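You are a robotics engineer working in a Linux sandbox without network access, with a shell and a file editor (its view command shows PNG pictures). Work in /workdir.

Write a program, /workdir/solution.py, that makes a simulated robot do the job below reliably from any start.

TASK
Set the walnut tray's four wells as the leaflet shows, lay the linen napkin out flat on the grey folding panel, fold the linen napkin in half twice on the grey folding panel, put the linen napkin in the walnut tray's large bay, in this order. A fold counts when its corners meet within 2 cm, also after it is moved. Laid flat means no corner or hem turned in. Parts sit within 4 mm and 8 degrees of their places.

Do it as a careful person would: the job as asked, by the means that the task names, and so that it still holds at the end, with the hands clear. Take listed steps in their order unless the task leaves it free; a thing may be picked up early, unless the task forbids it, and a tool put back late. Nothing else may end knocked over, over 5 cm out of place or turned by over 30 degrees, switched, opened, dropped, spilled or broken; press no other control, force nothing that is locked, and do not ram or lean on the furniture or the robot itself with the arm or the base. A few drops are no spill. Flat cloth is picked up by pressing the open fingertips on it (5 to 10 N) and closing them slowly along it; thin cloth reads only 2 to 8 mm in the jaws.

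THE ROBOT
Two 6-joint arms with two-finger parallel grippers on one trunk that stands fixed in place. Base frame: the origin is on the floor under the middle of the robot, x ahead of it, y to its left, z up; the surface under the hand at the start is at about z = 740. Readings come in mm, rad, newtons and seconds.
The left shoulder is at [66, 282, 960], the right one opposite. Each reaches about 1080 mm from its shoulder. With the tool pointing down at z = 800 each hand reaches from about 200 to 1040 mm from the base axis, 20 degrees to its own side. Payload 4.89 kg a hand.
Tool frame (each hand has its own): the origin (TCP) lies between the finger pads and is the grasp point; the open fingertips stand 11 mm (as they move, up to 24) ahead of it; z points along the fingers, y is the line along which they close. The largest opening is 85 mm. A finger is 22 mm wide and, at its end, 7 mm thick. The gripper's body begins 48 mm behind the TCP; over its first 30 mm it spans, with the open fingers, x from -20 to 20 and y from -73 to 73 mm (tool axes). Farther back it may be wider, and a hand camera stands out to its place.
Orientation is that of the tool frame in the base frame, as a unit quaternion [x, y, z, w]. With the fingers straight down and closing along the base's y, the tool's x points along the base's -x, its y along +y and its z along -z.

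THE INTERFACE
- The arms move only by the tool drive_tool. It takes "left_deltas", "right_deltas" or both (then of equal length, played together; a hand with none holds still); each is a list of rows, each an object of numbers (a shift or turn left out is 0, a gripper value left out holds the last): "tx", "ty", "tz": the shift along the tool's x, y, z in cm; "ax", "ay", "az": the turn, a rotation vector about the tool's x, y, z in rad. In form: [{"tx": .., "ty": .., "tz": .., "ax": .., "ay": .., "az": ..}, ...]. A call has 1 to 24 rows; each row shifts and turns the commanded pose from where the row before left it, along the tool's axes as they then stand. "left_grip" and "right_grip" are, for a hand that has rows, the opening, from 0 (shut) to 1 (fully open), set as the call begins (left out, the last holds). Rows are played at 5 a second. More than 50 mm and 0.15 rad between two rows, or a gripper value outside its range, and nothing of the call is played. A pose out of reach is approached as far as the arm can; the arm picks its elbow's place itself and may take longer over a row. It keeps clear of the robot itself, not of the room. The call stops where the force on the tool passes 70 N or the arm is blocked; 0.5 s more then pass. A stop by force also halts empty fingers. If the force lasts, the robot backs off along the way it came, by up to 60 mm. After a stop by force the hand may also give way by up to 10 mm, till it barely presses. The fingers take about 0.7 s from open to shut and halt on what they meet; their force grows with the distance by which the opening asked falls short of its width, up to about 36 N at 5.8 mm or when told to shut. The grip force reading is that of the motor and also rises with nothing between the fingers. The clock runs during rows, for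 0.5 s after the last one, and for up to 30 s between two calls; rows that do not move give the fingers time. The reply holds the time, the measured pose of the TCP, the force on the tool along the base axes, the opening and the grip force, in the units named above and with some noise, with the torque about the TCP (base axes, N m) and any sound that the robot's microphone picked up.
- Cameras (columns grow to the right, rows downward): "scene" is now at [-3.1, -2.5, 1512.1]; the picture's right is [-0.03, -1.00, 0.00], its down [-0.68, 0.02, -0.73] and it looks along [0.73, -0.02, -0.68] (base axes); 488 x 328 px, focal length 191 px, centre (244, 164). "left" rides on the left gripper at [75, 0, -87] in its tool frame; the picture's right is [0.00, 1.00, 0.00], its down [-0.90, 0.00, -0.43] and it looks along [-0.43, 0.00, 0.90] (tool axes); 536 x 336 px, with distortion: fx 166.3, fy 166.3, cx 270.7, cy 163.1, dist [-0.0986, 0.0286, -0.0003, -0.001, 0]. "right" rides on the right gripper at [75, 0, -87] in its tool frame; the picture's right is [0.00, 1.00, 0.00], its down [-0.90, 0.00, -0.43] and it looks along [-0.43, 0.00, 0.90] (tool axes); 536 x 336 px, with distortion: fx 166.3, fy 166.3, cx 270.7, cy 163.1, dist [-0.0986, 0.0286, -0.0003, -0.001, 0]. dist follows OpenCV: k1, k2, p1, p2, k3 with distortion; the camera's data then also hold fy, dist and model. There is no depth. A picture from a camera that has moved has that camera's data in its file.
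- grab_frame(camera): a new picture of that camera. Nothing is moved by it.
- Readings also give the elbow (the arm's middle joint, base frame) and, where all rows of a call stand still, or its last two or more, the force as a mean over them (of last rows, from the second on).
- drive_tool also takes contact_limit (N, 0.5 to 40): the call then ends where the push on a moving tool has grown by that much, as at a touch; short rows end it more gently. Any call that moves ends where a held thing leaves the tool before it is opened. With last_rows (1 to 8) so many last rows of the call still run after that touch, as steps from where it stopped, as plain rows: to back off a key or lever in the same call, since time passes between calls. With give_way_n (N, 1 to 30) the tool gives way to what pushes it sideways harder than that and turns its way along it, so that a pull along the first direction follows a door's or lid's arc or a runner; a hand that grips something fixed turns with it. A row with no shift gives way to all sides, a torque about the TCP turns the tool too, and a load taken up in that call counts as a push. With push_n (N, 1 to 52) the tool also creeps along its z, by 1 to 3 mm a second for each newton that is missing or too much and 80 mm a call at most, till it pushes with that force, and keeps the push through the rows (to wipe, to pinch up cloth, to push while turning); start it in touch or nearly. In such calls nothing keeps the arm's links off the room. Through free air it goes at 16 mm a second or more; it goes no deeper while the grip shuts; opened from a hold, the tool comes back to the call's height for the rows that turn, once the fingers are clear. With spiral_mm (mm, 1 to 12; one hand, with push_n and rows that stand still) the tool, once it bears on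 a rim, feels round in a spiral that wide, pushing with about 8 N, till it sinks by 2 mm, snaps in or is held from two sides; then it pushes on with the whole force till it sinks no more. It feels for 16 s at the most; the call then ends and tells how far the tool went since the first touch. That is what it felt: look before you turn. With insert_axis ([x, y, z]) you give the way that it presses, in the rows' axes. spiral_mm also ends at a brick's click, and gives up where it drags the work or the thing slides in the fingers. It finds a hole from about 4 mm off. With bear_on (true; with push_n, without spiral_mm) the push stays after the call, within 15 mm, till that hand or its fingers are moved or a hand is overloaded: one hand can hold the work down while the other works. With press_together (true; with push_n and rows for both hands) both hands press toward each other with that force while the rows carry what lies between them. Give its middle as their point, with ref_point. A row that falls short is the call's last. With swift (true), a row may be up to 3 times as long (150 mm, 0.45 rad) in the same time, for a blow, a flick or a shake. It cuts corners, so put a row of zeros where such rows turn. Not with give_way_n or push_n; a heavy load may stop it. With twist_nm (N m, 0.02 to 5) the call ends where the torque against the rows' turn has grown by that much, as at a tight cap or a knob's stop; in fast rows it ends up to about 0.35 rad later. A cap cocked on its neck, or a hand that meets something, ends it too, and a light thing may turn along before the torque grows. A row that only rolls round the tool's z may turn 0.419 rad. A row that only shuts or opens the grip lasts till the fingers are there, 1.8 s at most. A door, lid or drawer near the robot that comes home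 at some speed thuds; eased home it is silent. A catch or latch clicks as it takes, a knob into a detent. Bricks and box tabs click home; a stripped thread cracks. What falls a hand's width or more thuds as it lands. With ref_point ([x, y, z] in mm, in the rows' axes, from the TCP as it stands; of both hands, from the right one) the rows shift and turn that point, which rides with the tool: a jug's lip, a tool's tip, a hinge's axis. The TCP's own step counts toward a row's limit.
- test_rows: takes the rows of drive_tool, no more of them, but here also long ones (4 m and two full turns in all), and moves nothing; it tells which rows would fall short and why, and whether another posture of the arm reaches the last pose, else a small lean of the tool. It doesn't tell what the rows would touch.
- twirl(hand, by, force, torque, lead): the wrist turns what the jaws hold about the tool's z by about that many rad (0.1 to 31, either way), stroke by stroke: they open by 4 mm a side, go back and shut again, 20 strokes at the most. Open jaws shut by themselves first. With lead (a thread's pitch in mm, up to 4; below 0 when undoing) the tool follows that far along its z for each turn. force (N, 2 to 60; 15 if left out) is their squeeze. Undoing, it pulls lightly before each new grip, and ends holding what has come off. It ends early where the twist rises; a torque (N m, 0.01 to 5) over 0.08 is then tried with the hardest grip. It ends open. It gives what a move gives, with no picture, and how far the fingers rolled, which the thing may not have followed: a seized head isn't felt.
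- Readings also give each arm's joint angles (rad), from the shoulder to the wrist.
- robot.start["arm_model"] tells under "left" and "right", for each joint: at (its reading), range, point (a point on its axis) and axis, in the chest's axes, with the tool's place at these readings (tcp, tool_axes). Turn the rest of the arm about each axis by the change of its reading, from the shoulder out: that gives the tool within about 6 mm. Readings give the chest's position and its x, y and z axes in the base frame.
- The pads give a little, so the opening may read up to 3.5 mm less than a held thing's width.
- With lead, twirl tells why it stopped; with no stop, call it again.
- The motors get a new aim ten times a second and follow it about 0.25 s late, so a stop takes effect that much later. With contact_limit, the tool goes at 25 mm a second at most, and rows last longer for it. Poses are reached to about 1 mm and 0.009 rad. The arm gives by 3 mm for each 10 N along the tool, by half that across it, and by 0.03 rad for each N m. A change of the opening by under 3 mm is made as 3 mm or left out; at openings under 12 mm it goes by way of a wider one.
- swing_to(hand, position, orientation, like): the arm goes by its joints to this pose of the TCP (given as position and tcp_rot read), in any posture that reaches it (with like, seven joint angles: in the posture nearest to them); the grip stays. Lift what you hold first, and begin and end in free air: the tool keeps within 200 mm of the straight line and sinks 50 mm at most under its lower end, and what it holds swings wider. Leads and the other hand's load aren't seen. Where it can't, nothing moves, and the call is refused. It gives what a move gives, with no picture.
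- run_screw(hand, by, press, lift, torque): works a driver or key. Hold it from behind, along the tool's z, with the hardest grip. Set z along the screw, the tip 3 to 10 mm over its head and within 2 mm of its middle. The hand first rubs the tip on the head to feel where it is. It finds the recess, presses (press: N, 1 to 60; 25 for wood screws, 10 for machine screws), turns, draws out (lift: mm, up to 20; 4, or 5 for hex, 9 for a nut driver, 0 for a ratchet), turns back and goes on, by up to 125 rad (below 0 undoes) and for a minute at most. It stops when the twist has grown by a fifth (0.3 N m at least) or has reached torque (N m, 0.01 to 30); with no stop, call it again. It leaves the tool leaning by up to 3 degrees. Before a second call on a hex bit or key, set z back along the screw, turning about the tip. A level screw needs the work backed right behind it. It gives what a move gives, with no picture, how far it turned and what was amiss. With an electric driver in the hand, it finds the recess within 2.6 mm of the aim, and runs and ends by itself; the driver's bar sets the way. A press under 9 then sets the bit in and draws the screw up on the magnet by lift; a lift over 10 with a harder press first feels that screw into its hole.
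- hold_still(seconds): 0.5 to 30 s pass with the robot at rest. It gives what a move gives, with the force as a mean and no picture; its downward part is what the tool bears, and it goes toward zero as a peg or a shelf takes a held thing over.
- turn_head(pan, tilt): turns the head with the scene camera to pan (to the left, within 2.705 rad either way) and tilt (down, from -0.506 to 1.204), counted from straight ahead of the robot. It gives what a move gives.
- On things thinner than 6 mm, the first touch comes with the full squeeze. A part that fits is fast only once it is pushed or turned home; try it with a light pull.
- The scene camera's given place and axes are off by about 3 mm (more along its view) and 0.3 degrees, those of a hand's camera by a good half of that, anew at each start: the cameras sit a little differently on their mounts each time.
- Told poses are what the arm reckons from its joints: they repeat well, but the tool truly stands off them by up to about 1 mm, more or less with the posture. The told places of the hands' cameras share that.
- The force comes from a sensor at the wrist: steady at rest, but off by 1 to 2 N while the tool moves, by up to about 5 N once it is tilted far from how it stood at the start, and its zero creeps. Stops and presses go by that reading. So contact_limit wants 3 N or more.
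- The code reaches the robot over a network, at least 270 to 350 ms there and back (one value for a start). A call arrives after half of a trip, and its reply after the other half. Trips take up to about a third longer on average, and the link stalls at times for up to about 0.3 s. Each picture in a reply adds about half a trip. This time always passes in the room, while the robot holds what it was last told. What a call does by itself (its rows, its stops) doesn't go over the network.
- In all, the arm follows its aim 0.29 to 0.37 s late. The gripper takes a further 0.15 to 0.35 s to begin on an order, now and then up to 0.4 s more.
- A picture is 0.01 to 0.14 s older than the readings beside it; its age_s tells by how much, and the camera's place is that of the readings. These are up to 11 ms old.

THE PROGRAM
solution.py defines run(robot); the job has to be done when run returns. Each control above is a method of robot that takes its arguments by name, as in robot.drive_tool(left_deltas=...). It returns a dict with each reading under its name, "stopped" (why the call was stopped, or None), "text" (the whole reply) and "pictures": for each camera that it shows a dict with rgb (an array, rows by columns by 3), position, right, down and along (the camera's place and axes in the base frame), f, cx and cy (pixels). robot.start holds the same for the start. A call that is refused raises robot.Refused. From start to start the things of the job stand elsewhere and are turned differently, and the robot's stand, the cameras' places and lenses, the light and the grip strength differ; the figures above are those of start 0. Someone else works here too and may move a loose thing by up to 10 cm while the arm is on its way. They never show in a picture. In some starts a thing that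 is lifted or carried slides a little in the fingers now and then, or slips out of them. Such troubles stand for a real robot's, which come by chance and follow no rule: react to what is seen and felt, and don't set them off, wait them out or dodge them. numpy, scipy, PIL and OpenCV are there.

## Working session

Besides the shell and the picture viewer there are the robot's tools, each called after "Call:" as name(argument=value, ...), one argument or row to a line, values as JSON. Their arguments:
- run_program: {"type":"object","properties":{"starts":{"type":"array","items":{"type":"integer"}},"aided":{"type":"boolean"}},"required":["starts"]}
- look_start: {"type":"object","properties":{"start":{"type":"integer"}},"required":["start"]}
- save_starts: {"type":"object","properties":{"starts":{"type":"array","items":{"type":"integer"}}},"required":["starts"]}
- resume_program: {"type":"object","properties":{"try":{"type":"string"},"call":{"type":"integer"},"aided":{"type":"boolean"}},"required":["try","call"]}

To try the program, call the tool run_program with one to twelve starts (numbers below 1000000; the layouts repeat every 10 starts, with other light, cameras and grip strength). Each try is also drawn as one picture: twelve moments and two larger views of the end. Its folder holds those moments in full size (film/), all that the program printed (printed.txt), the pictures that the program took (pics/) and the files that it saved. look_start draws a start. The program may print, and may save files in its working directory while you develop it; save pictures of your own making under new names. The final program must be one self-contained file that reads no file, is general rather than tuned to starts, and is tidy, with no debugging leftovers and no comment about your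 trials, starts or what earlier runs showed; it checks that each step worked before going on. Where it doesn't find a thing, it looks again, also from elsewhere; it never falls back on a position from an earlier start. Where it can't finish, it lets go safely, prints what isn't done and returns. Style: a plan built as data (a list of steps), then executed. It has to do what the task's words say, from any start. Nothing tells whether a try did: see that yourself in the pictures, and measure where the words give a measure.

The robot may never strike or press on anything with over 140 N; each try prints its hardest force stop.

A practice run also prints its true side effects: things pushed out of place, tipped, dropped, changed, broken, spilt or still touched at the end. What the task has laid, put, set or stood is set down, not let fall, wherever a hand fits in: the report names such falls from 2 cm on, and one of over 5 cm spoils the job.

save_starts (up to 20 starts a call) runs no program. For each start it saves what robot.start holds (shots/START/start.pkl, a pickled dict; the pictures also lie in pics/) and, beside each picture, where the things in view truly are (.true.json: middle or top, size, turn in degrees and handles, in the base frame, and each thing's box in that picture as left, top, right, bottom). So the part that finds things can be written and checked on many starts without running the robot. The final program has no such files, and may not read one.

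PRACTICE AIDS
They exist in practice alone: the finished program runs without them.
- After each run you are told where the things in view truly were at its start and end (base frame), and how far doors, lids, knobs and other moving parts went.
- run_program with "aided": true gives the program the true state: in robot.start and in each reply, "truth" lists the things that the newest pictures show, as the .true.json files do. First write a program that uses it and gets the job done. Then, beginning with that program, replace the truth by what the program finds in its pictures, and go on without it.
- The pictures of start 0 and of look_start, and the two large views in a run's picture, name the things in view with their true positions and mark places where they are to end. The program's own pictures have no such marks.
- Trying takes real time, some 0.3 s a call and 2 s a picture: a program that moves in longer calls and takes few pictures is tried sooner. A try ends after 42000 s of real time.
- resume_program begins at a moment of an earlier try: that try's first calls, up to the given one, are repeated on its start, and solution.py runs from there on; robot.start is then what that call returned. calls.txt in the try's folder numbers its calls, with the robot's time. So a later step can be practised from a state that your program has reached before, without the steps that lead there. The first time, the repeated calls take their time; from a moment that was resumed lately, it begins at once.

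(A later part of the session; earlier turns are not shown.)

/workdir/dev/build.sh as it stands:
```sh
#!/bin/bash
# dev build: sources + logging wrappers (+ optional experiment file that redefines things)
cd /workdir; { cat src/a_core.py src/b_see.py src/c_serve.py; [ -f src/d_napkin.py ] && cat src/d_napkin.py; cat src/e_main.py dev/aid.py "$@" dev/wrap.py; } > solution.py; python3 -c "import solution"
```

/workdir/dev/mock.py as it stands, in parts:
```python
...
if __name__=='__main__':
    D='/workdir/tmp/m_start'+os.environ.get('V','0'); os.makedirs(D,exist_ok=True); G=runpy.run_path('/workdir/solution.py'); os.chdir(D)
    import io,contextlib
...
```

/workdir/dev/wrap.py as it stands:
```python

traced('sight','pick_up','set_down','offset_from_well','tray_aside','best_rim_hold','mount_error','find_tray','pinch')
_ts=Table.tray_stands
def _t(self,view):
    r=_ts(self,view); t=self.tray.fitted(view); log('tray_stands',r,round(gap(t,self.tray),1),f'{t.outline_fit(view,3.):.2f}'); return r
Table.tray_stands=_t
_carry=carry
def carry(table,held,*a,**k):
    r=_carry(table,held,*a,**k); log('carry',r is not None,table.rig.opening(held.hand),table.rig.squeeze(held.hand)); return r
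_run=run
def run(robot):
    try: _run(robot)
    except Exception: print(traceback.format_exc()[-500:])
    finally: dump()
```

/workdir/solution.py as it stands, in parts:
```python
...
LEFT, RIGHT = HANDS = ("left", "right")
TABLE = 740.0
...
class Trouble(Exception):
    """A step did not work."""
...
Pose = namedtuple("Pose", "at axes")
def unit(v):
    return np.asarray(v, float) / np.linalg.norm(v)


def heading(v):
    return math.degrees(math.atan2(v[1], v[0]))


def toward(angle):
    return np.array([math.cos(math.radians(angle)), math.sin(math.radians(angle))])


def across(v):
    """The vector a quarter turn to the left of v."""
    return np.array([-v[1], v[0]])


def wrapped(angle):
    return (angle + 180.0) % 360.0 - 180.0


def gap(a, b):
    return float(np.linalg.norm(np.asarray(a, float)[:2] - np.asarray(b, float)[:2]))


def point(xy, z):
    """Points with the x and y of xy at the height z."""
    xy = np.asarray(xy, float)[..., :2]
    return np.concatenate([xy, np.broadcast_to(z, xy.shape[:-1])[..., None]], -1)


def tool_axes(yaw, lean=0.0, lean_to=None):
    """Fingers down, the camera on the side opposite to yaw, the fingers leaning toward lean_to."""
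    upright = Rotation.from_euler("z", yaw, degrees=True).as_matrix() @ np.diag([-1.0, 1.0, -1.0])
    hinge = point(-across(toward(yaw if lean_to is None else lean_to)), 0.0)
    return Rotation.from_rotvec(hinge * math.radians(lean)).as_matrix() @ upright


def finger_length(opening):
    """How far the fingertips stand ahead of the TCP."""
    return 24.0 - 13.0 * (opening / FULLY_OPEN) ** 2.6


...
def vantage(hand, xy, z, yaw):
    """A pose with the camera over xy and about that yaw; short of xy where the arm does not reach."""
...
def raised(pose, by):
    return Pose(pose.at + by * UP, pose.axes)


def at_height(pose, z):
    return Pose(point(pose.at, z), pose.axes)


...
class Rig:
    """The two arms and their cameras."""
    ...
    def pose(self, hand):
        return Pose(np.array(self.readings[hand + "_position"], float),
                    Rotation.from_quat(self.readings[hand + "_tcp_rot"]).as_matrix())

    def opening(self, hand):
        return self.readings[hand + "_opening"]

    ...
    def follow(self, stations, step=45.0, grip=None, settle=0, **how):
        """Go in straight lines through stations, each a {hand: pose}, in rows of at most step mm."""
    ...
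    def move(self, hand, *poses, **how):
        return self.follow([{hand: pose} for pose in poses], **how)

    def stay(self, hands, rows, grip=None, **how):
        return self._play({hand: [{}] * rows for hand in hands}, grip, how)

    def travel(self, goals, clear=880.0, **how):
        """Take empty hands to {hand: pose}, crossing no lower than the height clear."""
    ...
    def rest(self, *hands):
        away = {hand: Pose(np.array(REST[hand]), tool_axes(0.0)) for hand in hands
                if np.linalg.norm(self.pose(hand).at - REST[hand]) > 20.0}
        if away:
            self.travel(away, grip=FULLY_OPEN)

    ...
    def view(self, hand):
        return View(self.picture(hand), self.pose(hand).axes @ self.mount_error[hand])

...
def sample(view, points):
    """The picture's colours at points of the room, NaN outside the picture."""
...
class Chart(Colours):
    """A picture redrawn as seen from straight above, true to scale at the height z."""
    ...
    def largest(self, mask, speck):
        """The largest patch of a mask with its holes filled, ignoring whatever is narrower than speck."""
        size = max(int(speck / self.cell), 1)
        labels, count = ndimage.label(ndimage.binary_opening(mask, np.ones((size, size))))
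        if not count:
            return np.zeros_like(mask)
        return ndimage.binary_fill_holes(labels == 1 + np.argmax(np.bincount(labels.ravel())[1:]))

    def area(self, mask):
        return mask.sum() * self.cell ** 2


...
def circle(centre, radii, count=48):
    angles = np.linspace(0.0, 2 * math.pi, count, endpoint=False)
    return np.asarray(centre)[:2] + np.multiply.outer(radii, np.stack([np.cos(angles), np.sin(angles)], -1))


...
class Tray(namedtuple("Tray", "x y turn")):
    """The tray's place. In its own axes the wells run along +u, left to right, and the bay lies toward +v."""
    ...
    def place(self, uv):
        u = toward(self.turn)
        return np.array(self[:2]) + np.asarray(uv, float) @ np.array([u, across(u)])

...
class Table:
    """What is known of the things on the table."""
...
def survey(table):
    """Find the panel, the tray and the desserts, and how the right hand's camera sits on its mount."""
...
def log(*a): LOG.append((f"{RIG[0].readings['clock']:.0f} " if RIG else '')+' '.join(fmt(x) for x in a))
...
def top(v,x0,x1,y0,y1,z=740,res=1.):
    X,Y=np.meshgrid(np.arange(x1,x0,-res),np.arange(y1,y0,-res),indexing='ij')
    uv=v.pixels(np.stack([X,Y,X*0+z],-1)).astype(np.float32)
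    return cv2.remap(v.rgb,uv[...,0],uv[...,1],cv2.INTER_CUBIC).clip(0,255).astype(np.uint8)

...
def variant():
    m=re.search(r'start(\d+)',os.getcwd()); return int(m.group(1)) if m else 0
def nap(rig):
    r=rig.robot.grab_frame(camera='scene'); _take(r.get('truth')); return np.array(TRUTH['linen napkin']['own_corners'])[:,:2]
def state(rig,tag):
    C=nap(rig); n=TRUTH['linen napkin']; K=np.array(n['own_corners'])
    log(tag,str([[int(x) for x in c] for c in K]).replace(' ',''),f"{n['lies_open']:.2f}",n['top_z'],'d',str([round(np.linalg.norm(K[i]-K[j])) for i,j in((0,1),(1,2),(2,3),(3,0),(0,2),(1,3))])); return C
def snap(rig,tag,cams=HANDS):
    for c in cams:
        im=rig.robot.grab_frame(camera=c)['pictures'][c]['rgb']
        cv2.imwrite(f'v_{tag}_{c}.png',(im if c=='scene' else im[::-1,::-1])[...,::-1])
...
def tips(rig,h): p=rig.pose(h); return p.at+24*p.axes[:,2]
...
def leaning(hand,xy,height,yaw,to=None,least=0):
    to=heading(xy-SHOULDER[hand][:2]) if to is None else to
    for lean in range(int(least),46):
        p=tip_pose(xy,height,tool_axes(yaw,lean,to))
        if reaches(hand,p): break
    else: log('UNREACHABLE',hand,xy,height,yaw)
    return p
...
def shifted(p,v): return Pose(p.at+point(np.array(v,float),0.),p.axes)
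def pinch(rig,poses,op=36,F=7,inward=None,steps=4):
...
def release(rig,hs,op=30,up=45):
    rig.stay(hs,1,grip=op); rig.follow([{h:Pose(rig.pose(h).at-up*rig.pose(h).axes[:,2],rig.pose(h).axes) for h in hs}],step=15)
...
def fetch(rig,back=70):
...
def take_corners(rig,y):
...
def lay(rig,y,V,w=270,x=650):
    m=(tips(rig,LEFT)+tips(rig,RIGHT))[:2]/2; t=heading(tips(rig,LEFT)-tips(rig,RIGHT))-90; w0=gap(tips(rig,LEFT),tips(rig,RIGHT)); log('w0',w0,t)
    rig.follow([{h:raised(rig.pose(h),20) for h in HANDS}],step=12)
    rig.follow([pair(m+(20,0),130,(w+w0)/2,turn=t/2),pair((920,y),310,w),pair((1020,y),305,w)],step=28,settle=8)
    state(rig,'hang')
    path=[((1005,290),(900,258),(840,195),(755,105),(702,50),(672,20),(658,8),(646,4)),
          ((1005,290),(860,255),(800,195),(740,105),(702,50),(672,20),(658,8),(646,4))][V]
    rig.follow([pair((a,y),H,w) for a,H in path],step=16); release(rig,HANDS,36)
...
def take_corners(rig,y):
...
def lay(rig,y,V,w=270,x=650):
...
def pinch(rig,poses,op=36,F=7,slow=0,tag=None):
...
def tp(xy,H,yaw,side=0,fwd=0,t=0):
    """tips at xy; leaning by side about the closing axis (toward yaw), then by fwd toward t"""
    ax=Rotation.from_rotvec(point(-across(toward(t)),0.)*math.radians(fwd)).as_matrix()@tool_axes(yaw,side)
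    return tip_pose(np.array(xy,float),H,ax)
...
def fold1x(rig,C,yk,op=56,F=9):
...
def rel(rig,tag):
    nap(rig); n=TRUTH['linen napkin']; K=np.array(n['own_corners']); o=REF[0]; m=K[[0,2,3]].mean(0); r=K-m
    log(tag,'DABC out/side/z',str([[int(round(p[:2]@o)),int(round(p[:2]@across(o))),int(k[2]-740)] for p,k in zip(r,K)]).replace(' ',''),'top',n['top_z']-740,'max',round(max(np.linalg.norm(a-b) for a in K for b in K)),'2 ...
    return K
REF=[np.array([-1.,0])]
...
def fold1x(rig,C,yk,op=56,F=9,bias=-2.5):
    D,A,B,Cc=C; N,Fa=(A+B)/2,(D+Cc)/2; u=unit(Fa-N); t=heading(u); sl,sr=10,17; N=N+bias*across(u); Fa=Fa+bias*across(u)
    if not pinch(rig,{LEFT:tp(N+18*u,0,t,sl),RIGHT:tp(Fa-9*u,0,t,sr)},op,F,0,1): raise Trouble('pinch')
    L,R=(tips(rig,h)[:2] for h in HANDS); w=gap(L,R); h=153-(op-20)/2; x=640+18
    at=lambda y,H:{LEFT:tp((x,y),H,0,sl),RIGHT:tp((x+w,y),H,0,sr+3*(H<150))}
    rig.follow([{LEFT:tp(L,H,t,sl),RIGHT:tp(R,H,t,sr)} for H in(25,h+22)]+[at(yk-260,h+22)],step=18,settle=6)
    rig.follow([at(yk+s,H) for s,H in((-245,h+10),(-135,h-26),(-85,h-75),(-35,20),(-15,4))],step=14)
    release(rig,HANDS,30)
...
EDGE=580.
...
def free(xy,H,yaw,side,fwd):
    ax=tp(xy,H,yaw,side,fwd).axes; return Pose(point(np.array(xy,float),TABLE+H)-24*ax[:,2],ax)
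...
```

View /workdir/tmp/a.png

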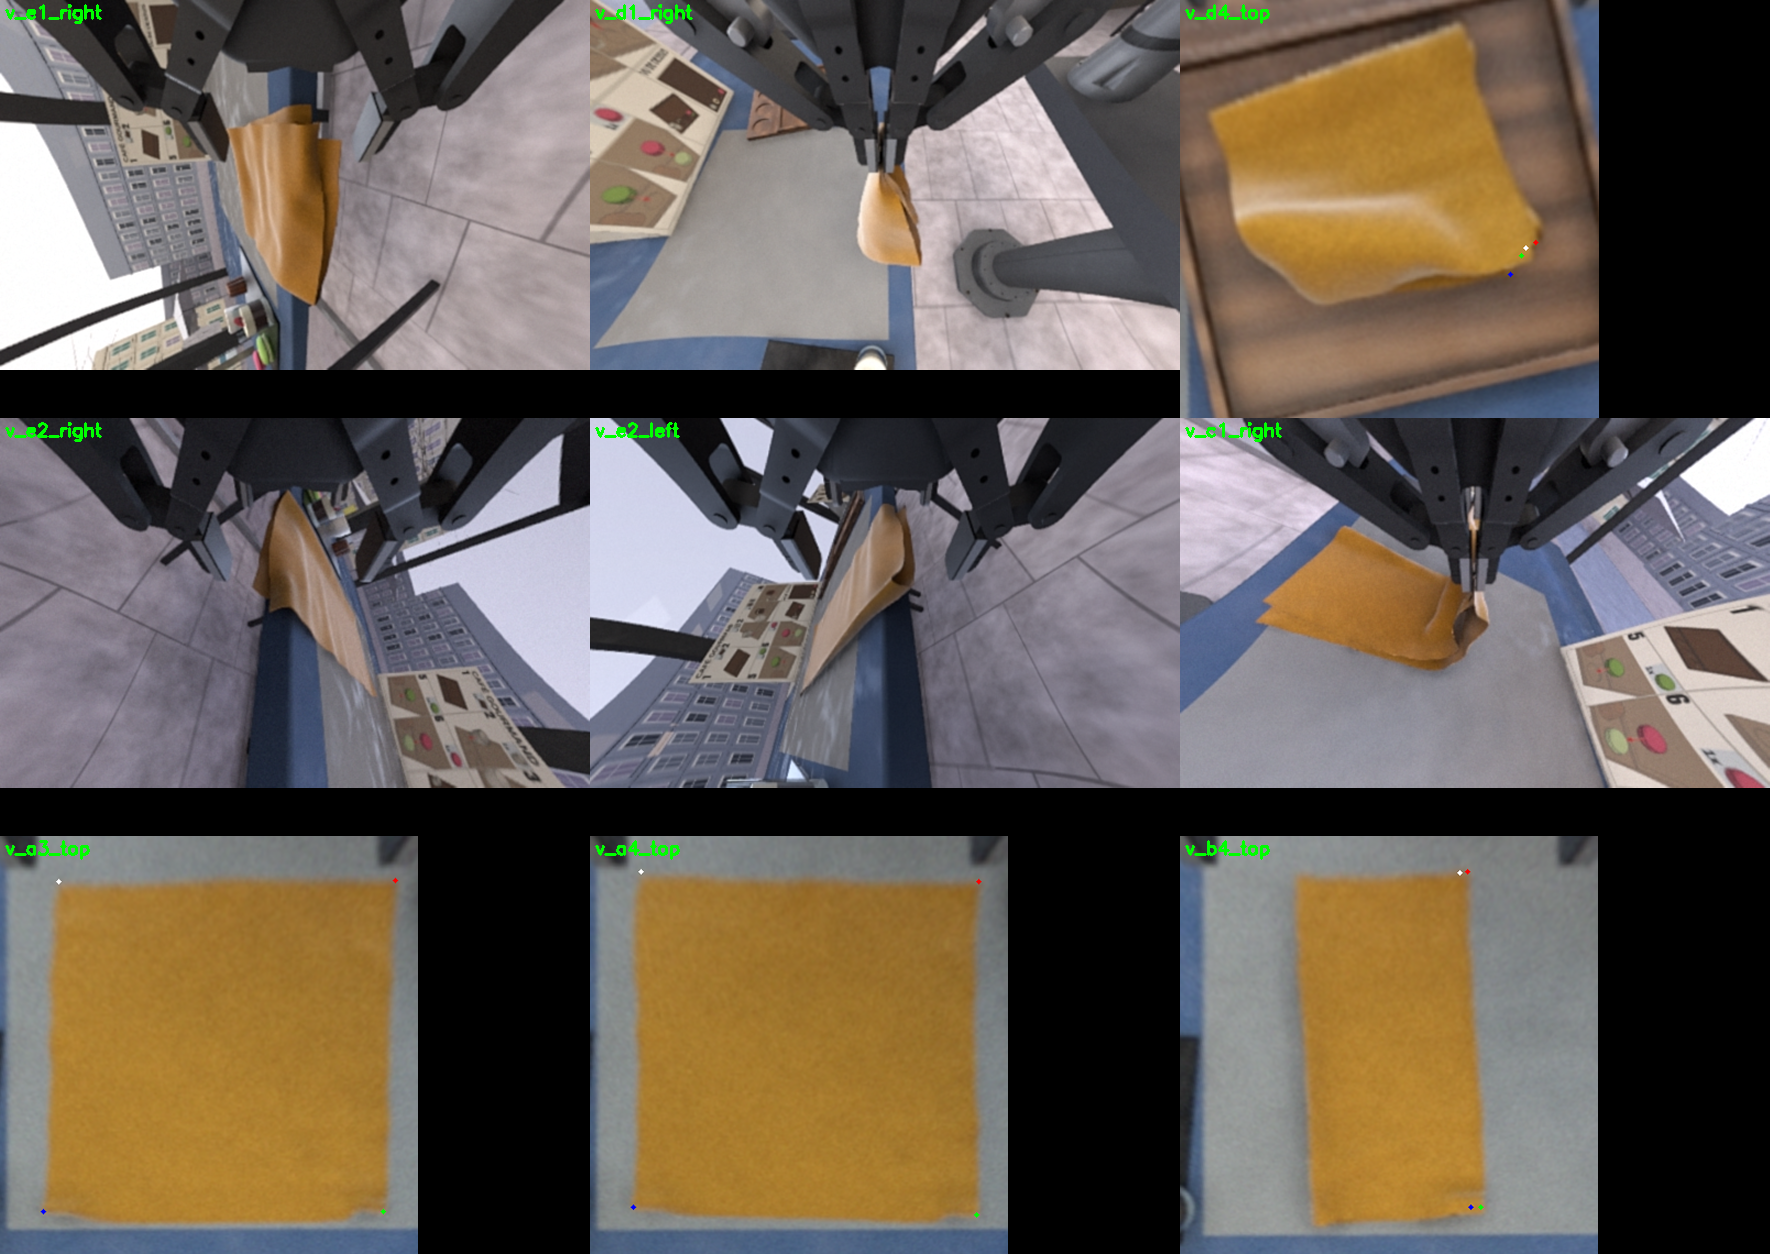

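```bash
cd /workdir && grep -h -A1 taut runs/030_start36?/log.txt; python3 - <<'E'
import cv2,numpy as np
rows=[]
for s in (360,364):
    r=[]
    for t in('a3','a4'):
        im=cv2.imread(f'runs/030_start{s}/v_{t}_top.png')
        for (y,x) in((10,10),(10,300),(300,10),(300,300)): r.append(cv2.resize(im[y:y+70,x:x+70],None,fx=3.2,fy=3.2,interpolation=cv2.INTER_CUBIC))
    rows.append(np.hstack(r))
cv2.imwrite('tmp/a.png',np.vstack(rows))
E
```

```text
93 taut [[939,-243,744],[632,-238,743],[632,75,741],[940,66,741]] 0.97 752.0 d [307, 313, 308, 309, 442, 433]
93 (2.1 2.7 14.1)
--
88 taut [[932,-242,747],[623,-242,743],[634,73,741],[942,67,741]] 0.98 752.0 d [309, 315, 308, 309, 434, 444]
88 (2.9 2.0 14.5)
```

View /workdir/tmp/a.png

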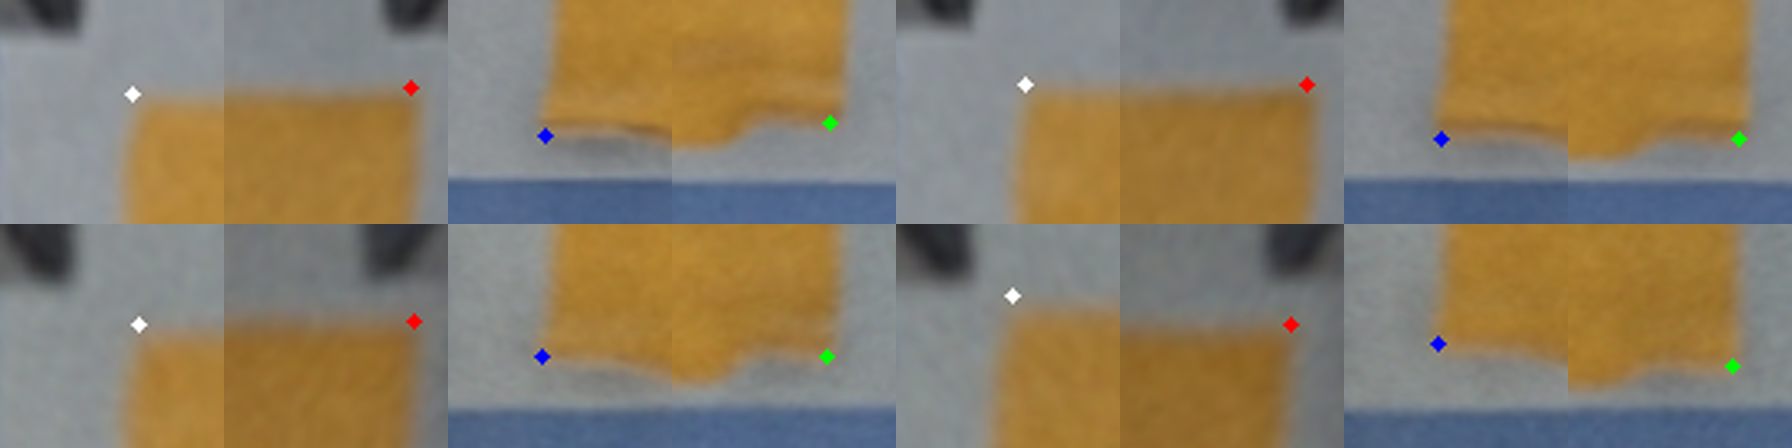

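```bash
cd /workdir && cat > dev/m6.py <<'E'

def cloth_outline(view,near,within,z=TABLE+3.):
    near=np.array(near,float); ch=Chart(view,near-within,near+within,z,1.0); core=ch.largest(ch.orange&~ch.wood,9.)
    if ch.area(core)<5000: return near+circle((0,0),100.,200)
    rgb=np.nan_to_num(sample(view,point(ch.xy,z))); d=rgb[...,0]-rgb[...,2]
    m=ch.largest((d>.47*np.median(d[core]))&ndimage.binary_dilation(core,iterations=6),3.)
    return ch.xy[m&~ndimage.binary_erosion(m)]
def tips4(pts,t0=0):
    t=cv2.minAreaRect(pts.astype(np.float32))[2]; t=(t-t0+45)%90-45+t0
    return np.array([pts[np.argsort(pts@toward(t+a))[-3:]].mean(0) for a in(-45,-135,135,45)])
def lines4(pts,Q):
    L=[]
    for a,b in zip(Q,np.roll(Q,-1,0)):
        u=unit(b-a); s=(pts-a)@u/gap(a,b); k=(s>.1)&(s<.9)&(abs((pts-a)@across(u))<18)
        if k.sum()<5: L.append((a,u)); continue
        f=cv2.fitLine(pts[k].astype(np.float32),cv2.DIST_HUBER,0,.01,.01).ravel(); L.append((f[2:],f[:2]))
    X=lambda p,q:p[0]+p[1]*((q[0]-p[0])@across(q[1]))/(p[1]@across(q[1]))
    return np.array([X(L[i-1],L[i]) for i in range(4)])
def topview(rig,tag,c,half=190,z=1060,t0=0):
    rig.follow([{h:at_height(rig.pose(h),max(840,rig.pose(h).at[2])) for h in HANDS}],step=30)
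    rig.travel({LEFT:Pose(np.array([600,330,930.]),tool_axes(0)),RIGHT:vantage(RIGHT,np.array(c)-(.1*(z-740),0),z,0)},grip=85,clear=840)
    v=rig.view(RIGHT); im=top(v,c[0]-half,c[0]+half,c[1]-half,c[1]+half,742,half/190)[...,::-1].copy()
    C=state(rig,tag)
    for i,p in enumerate(C): cv2.circle(im,(int((c[1]+half-p[1])*190/half),int((c[0]+half-p[0])*190/half)),2,[(0,0,255),(0,255,0),(255,0,0),(255,255,255)][i],-1)
    cv2.imwrite(f'v_{tag}_top.png',im)
    pts=cloth_outline(v,c,220); Q=tips4(pts,t0); Ln=lines4(pts,Q); log('   seen',str(Q.round().astype(int).tolist()).replace(' ',''),'lines',str(Ln.round().astype(int).tolist()).replace(' ','')); return Q,Ln
def iron(rig,Q,F,secs):
    u=unit(Q[2]-Q[1]); inn=-across(u); t=heading(inn)
    for s in(10,30):
        P={LEFT:tp(Q[2]-s*u+12*inn,0,t),RIGHT:tp(Q[1]+s*u+12*inn,0,t)}
        rig.travel({h:raised(p,25) for h,p in P.items()},grip=6,clear=790); rig.follow([{h:raised(p,5) for h,p in P.items()}],step=8); rig.stay(HANDS,int(5*secs),push_n=F)
        rig.follow([{h:raised(p,25) for h,p in P.items()}]); state(rig,'iron')
def square(rig,Q,gain):
    d=gap(Q[0],Q[2])-gap(Q[1],Q[3]); a,b=(Q[3],Q[1]) if d>0 else (Q[2],Q[0]); by=2+gain*abs(d); u=unit(b-a); log('square',d,by)
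    P={LEFT:leaning(LEFT,a+45*u,0,-30),RIGHT:leaning(RIGHT,b-45*u,0,60)}
    rig.travel({h:raised(p,40) for h,p in P.items()},grip=0); rig.follow([{h:raised(p,10) for h,p in P.items()}]); rig.stay(HANDS,6,push_n=12)
    rig.follow([{LEFT:shifted(rig.pose(LEFT),-by*u),RIGHT:shifted(rig.pose(RIGHT),by*u)}],step=2,push_n=12,settle=3)
    rig.follow([{h:raised(rig.pose(h),50) for h in HANDS}],step=20)
def fold2m(rig,Q,op,F,pull,lean):
    R0,L0=(Q[0]+Q[1])/2,(Q[2]+Q[3])/2; u=unit(L0-R0); t=heading(u)-90; s=13; C=nap(rig); log('mid',R0,L0,'outer',C[0,0]-153.5,'inner',C[3,0]-153.5)
    if not pinch(rig,{LEFT:tp(L0-20*u,0,t-90,s),RIGHT:tp(R0+20*u,0,t+90,s)},op,F,0,1): raise Trouble('pinch')
    snap(rig,'c0',[RIGHT]); L,R=(tips(rig,h)[:2] for h in HANDS); w=gap(L,R)+pull; m=(L+R)/2; h=155-(op-20)/2
    at=lambda x,H,f=0:{LEFT:tp((x,m[1]+w/2),H,-90,s,-f*lean),RIGHT:tp((x,m[1]-w/2),H,90,s,-f*lean)}
    rig.follow([at(m[0],25),at(m[0],h+28),at(540,h+28)],step=18,settle=6); rel(rig,'hang')
    rig.follow([at(775+x,H,f) for x,H,f in((-225,h+14,0),(-120,h-26,.1),(-70,h-75,.5),(-25,20,1),(0,7,1))],step=14)
    release(rig,HANDS,20)
def transfer5(rig,table,Q,kind,bite):
    tray=table.tray; bay=tray.place(Tray.BAY_MIDDLE); go=wrapped(min((tray.turn+180*k for k in range(2)),key=lambda a:abs(wrapped(a+120))))
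    m=Q.mean(0); C=nap(rig); ys=-70.
    if kind=='diag': lead=C.mean(0); go-=45; ramp=((-160,215,0),(-145,190,0),(-60,148,0),(-5,95,.3),(42,40,1),(66,16,1))
    else: lead=(Q[1]+Q[2])/2; ramp=((-150,165,0),(-135,140,0),(-45,105,.1),(-5,66,.5),(28,30,1),(44,15,1))
    turn=wrapped(180-heading(lead-m)); r=gap(lead,m); op=60; drop=finger_length(op)-24
    P=lambda xy,yaw,H=0: raised(tp(xy,H,yaw),drop)
    sh=free((EDGE-1,ys),17,-90,0,90)
    rig.travel({RIGHT:Pose(sh.at+(-40,0,110),tp((0,0),0,-90,0,45).axes)},grip=40,clear=850); rig.move(RIGHT,shifted(sh,(-30,0))); rig.move(RIGHT,sh,step=10,contact_limit=6); log('shelf',rig.pose(RIGHT).at-sh.at)
    rig.travel({LEFT:P(m,-turn,45)},grip=op,clear=850); rig.move(LEFT,P(m,-turn,14),step=12); rig.stay([LEFT],6,push_n=8); H=rig.pose(LEFT).at[2]-P(m,0).at[2]
    rig.move(LEFT,P((EDGE+r+6,ys),0,H),step=8,push_n=8,settle=2); rel(rig,'turned'); C=nap(rig); e=(C.mean(0) if kind=='diag' else np.array([C[:,0].mean(),ys])); log('lead',e,H)
    rig.move(LEFT,shifted(rig.pose(LEFT),np.array([EDGE-3-bite,ys])-e),step=6,push_n=8,settle=1); rig.move(LEFT,raised(rig.pose(LEFT),60),step=20); rel(rig,'slid'); snap(rig,'e1')
    rig.stay([RIGHT],2,grip=0); log('edge',rig.opening(RIGHT)); rig.rest(LEFT); rel(rig,'gripped'); H0=ramp[0][1]+7; x=EDGE
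    rig.move(RIGHT,free((x+3,ys),50,-90,0,70),free((x+25,ys),115,-90,0,35),free((x+70,ys),H0,-90,0,0),step=18,settle=3); snap(rig,'d1',[RIGHT]); rel(rig,'hang')
    d=toward(go); y1=go+90; T=lambda xy,H,f=0: tp(xy,H-5,y1,0,-f*45,go)
    rig.move(RIGHT,T(bay+ramp[0][0]*d,H0),step=25,settle=4); REF[0]=toward(go+45*(kind=='diag'))
    rig.move(RIGHT,*[T(bay+u*d,H+7,f) for u,H,f in ramp[1:]],step=14); rel(rig,'down'); release(rig,[RIGHT],18)
    return bay
def run(robot):
    rig=Rig(robot); table=Table(rig); survey(table); py=TRUTH['grey folding panel']['top'][1]; y=py+25; V=variant()//10; L=variant()%10==4
    fetch(rig,35); take_corners(rig,y); lay(rig,y,9); Q,_=topview(rig,'a3',(785,y)); yk=min(py+198,15)
    if V%3: iron(rig,Q,*[None,(12,1.2),(25,4.6)][V%3]); Q,_=topview(rig,'a4',(785,y))
    for k in range(2):
        if abs(gap(Q[0],Q[2])-gap(Q[1],Q[3]))>5: square(rig,Q,.5); Q,Ln=topview(rig,'a5',(785,y))
    fold1x(rig,nap(rig),yk,bias=0); Q,Ln=topview(rig,'b4',(790,yk-75))
    fold2m(rig,Ln,60,16,4,30); Q,Ln=topview(rig,'c4',(720,yk-75),130,1000); rel(rig,'FOLD'); rig.rest(LEFT)
    bay=transfer5(rig,table,Ln,'mid' if L and V%2 else 'diag',30); topview(rig,'d4',bay,130,1000); rel(rig,'TRAY')
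E
cat > dev/b.sh <<'E'
#!/bin/bash
# build with all experiment libs up to m$1
cd /workdir; dev/build.sh $(for i in $(seq 0 $1); do echo dev/m$i.py; done)
E
chmod +x dev/b.sh; dev/b.sh 6 && sed -n 1,3p /dev/null; cat > tmp/mk.py <<'E'
import re
s=open('/workdir/solution.py').read()
s=s.replace("table=Table(rig); survey(table);","table=Table(rig); table.tray=Tray(814,-429,92);")
open('/workdir/tmp/sol_mock.py','w').write(s)
E
python3 tmp/mk.py; sed -i "s#runpy.run_path('/workdir/solution.py')#runpy.run_path(os.environ.get('S','/workdir/solution.py'))#" dev/mock.py; for v in 420 434 440; do S=/workdir/tmp/sol_mock.py V=$v python3 dev/mock.py 0; done; tail -12 tmp/m_start434/log.txt | cut -c1-150
```

```text
0 calls 95 t 266
0 calls 102 t 266
0 calls 105 t 293
205 shelf (0.0 0.0 -0.0)
215 turned DABC out/side/z [[37,178,1],[151,148,2],[23,-107,37],[-59,-71,1]] top 39.0 max 303 2d 303
215 lead (985.0 -70.0) 14.0
236 slid DABC out/side/z [[37,178,1],[151,148,2],[23,-107,37],[-59,-71,1]] top 39.0 max 303 2d 303
238 edge 2
243 gripped DABC out/side/z [[37,178,1],[151,148,2],[23,-107,37],[-59,-71,1]] top 39.0 max 303 2d 303
248 hang DABC out/side/z [[37,178,1],[151,148,2],[23,-107,37],[-59,-71,1]] top 39.0 max 303 2d 303
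258 down DABC out/side/z [[177,-43,1],[143,-156,2],[-108,-19,37],[-69,62,1]] top 39.0 max 303 2d 303
265    pic#4 right topview
265 d4 [[986,214,741],[872,244,742],[1000,499,777],[1082,463,741]] 0.45 779.0 d [118, 287, 97, 267, 288, 303]
265    seen [[840,-507],[699,-494],[712,-353],[853,-367]] lines [[853,-523],[683,-507],[699,-337],[869,-354]]
265 TRAY DABC out/side/z [[177,-43,1],[143,-156,2],[-108,-19,37],[-69,62,1]] top 39.0 max 303 2d 303
```

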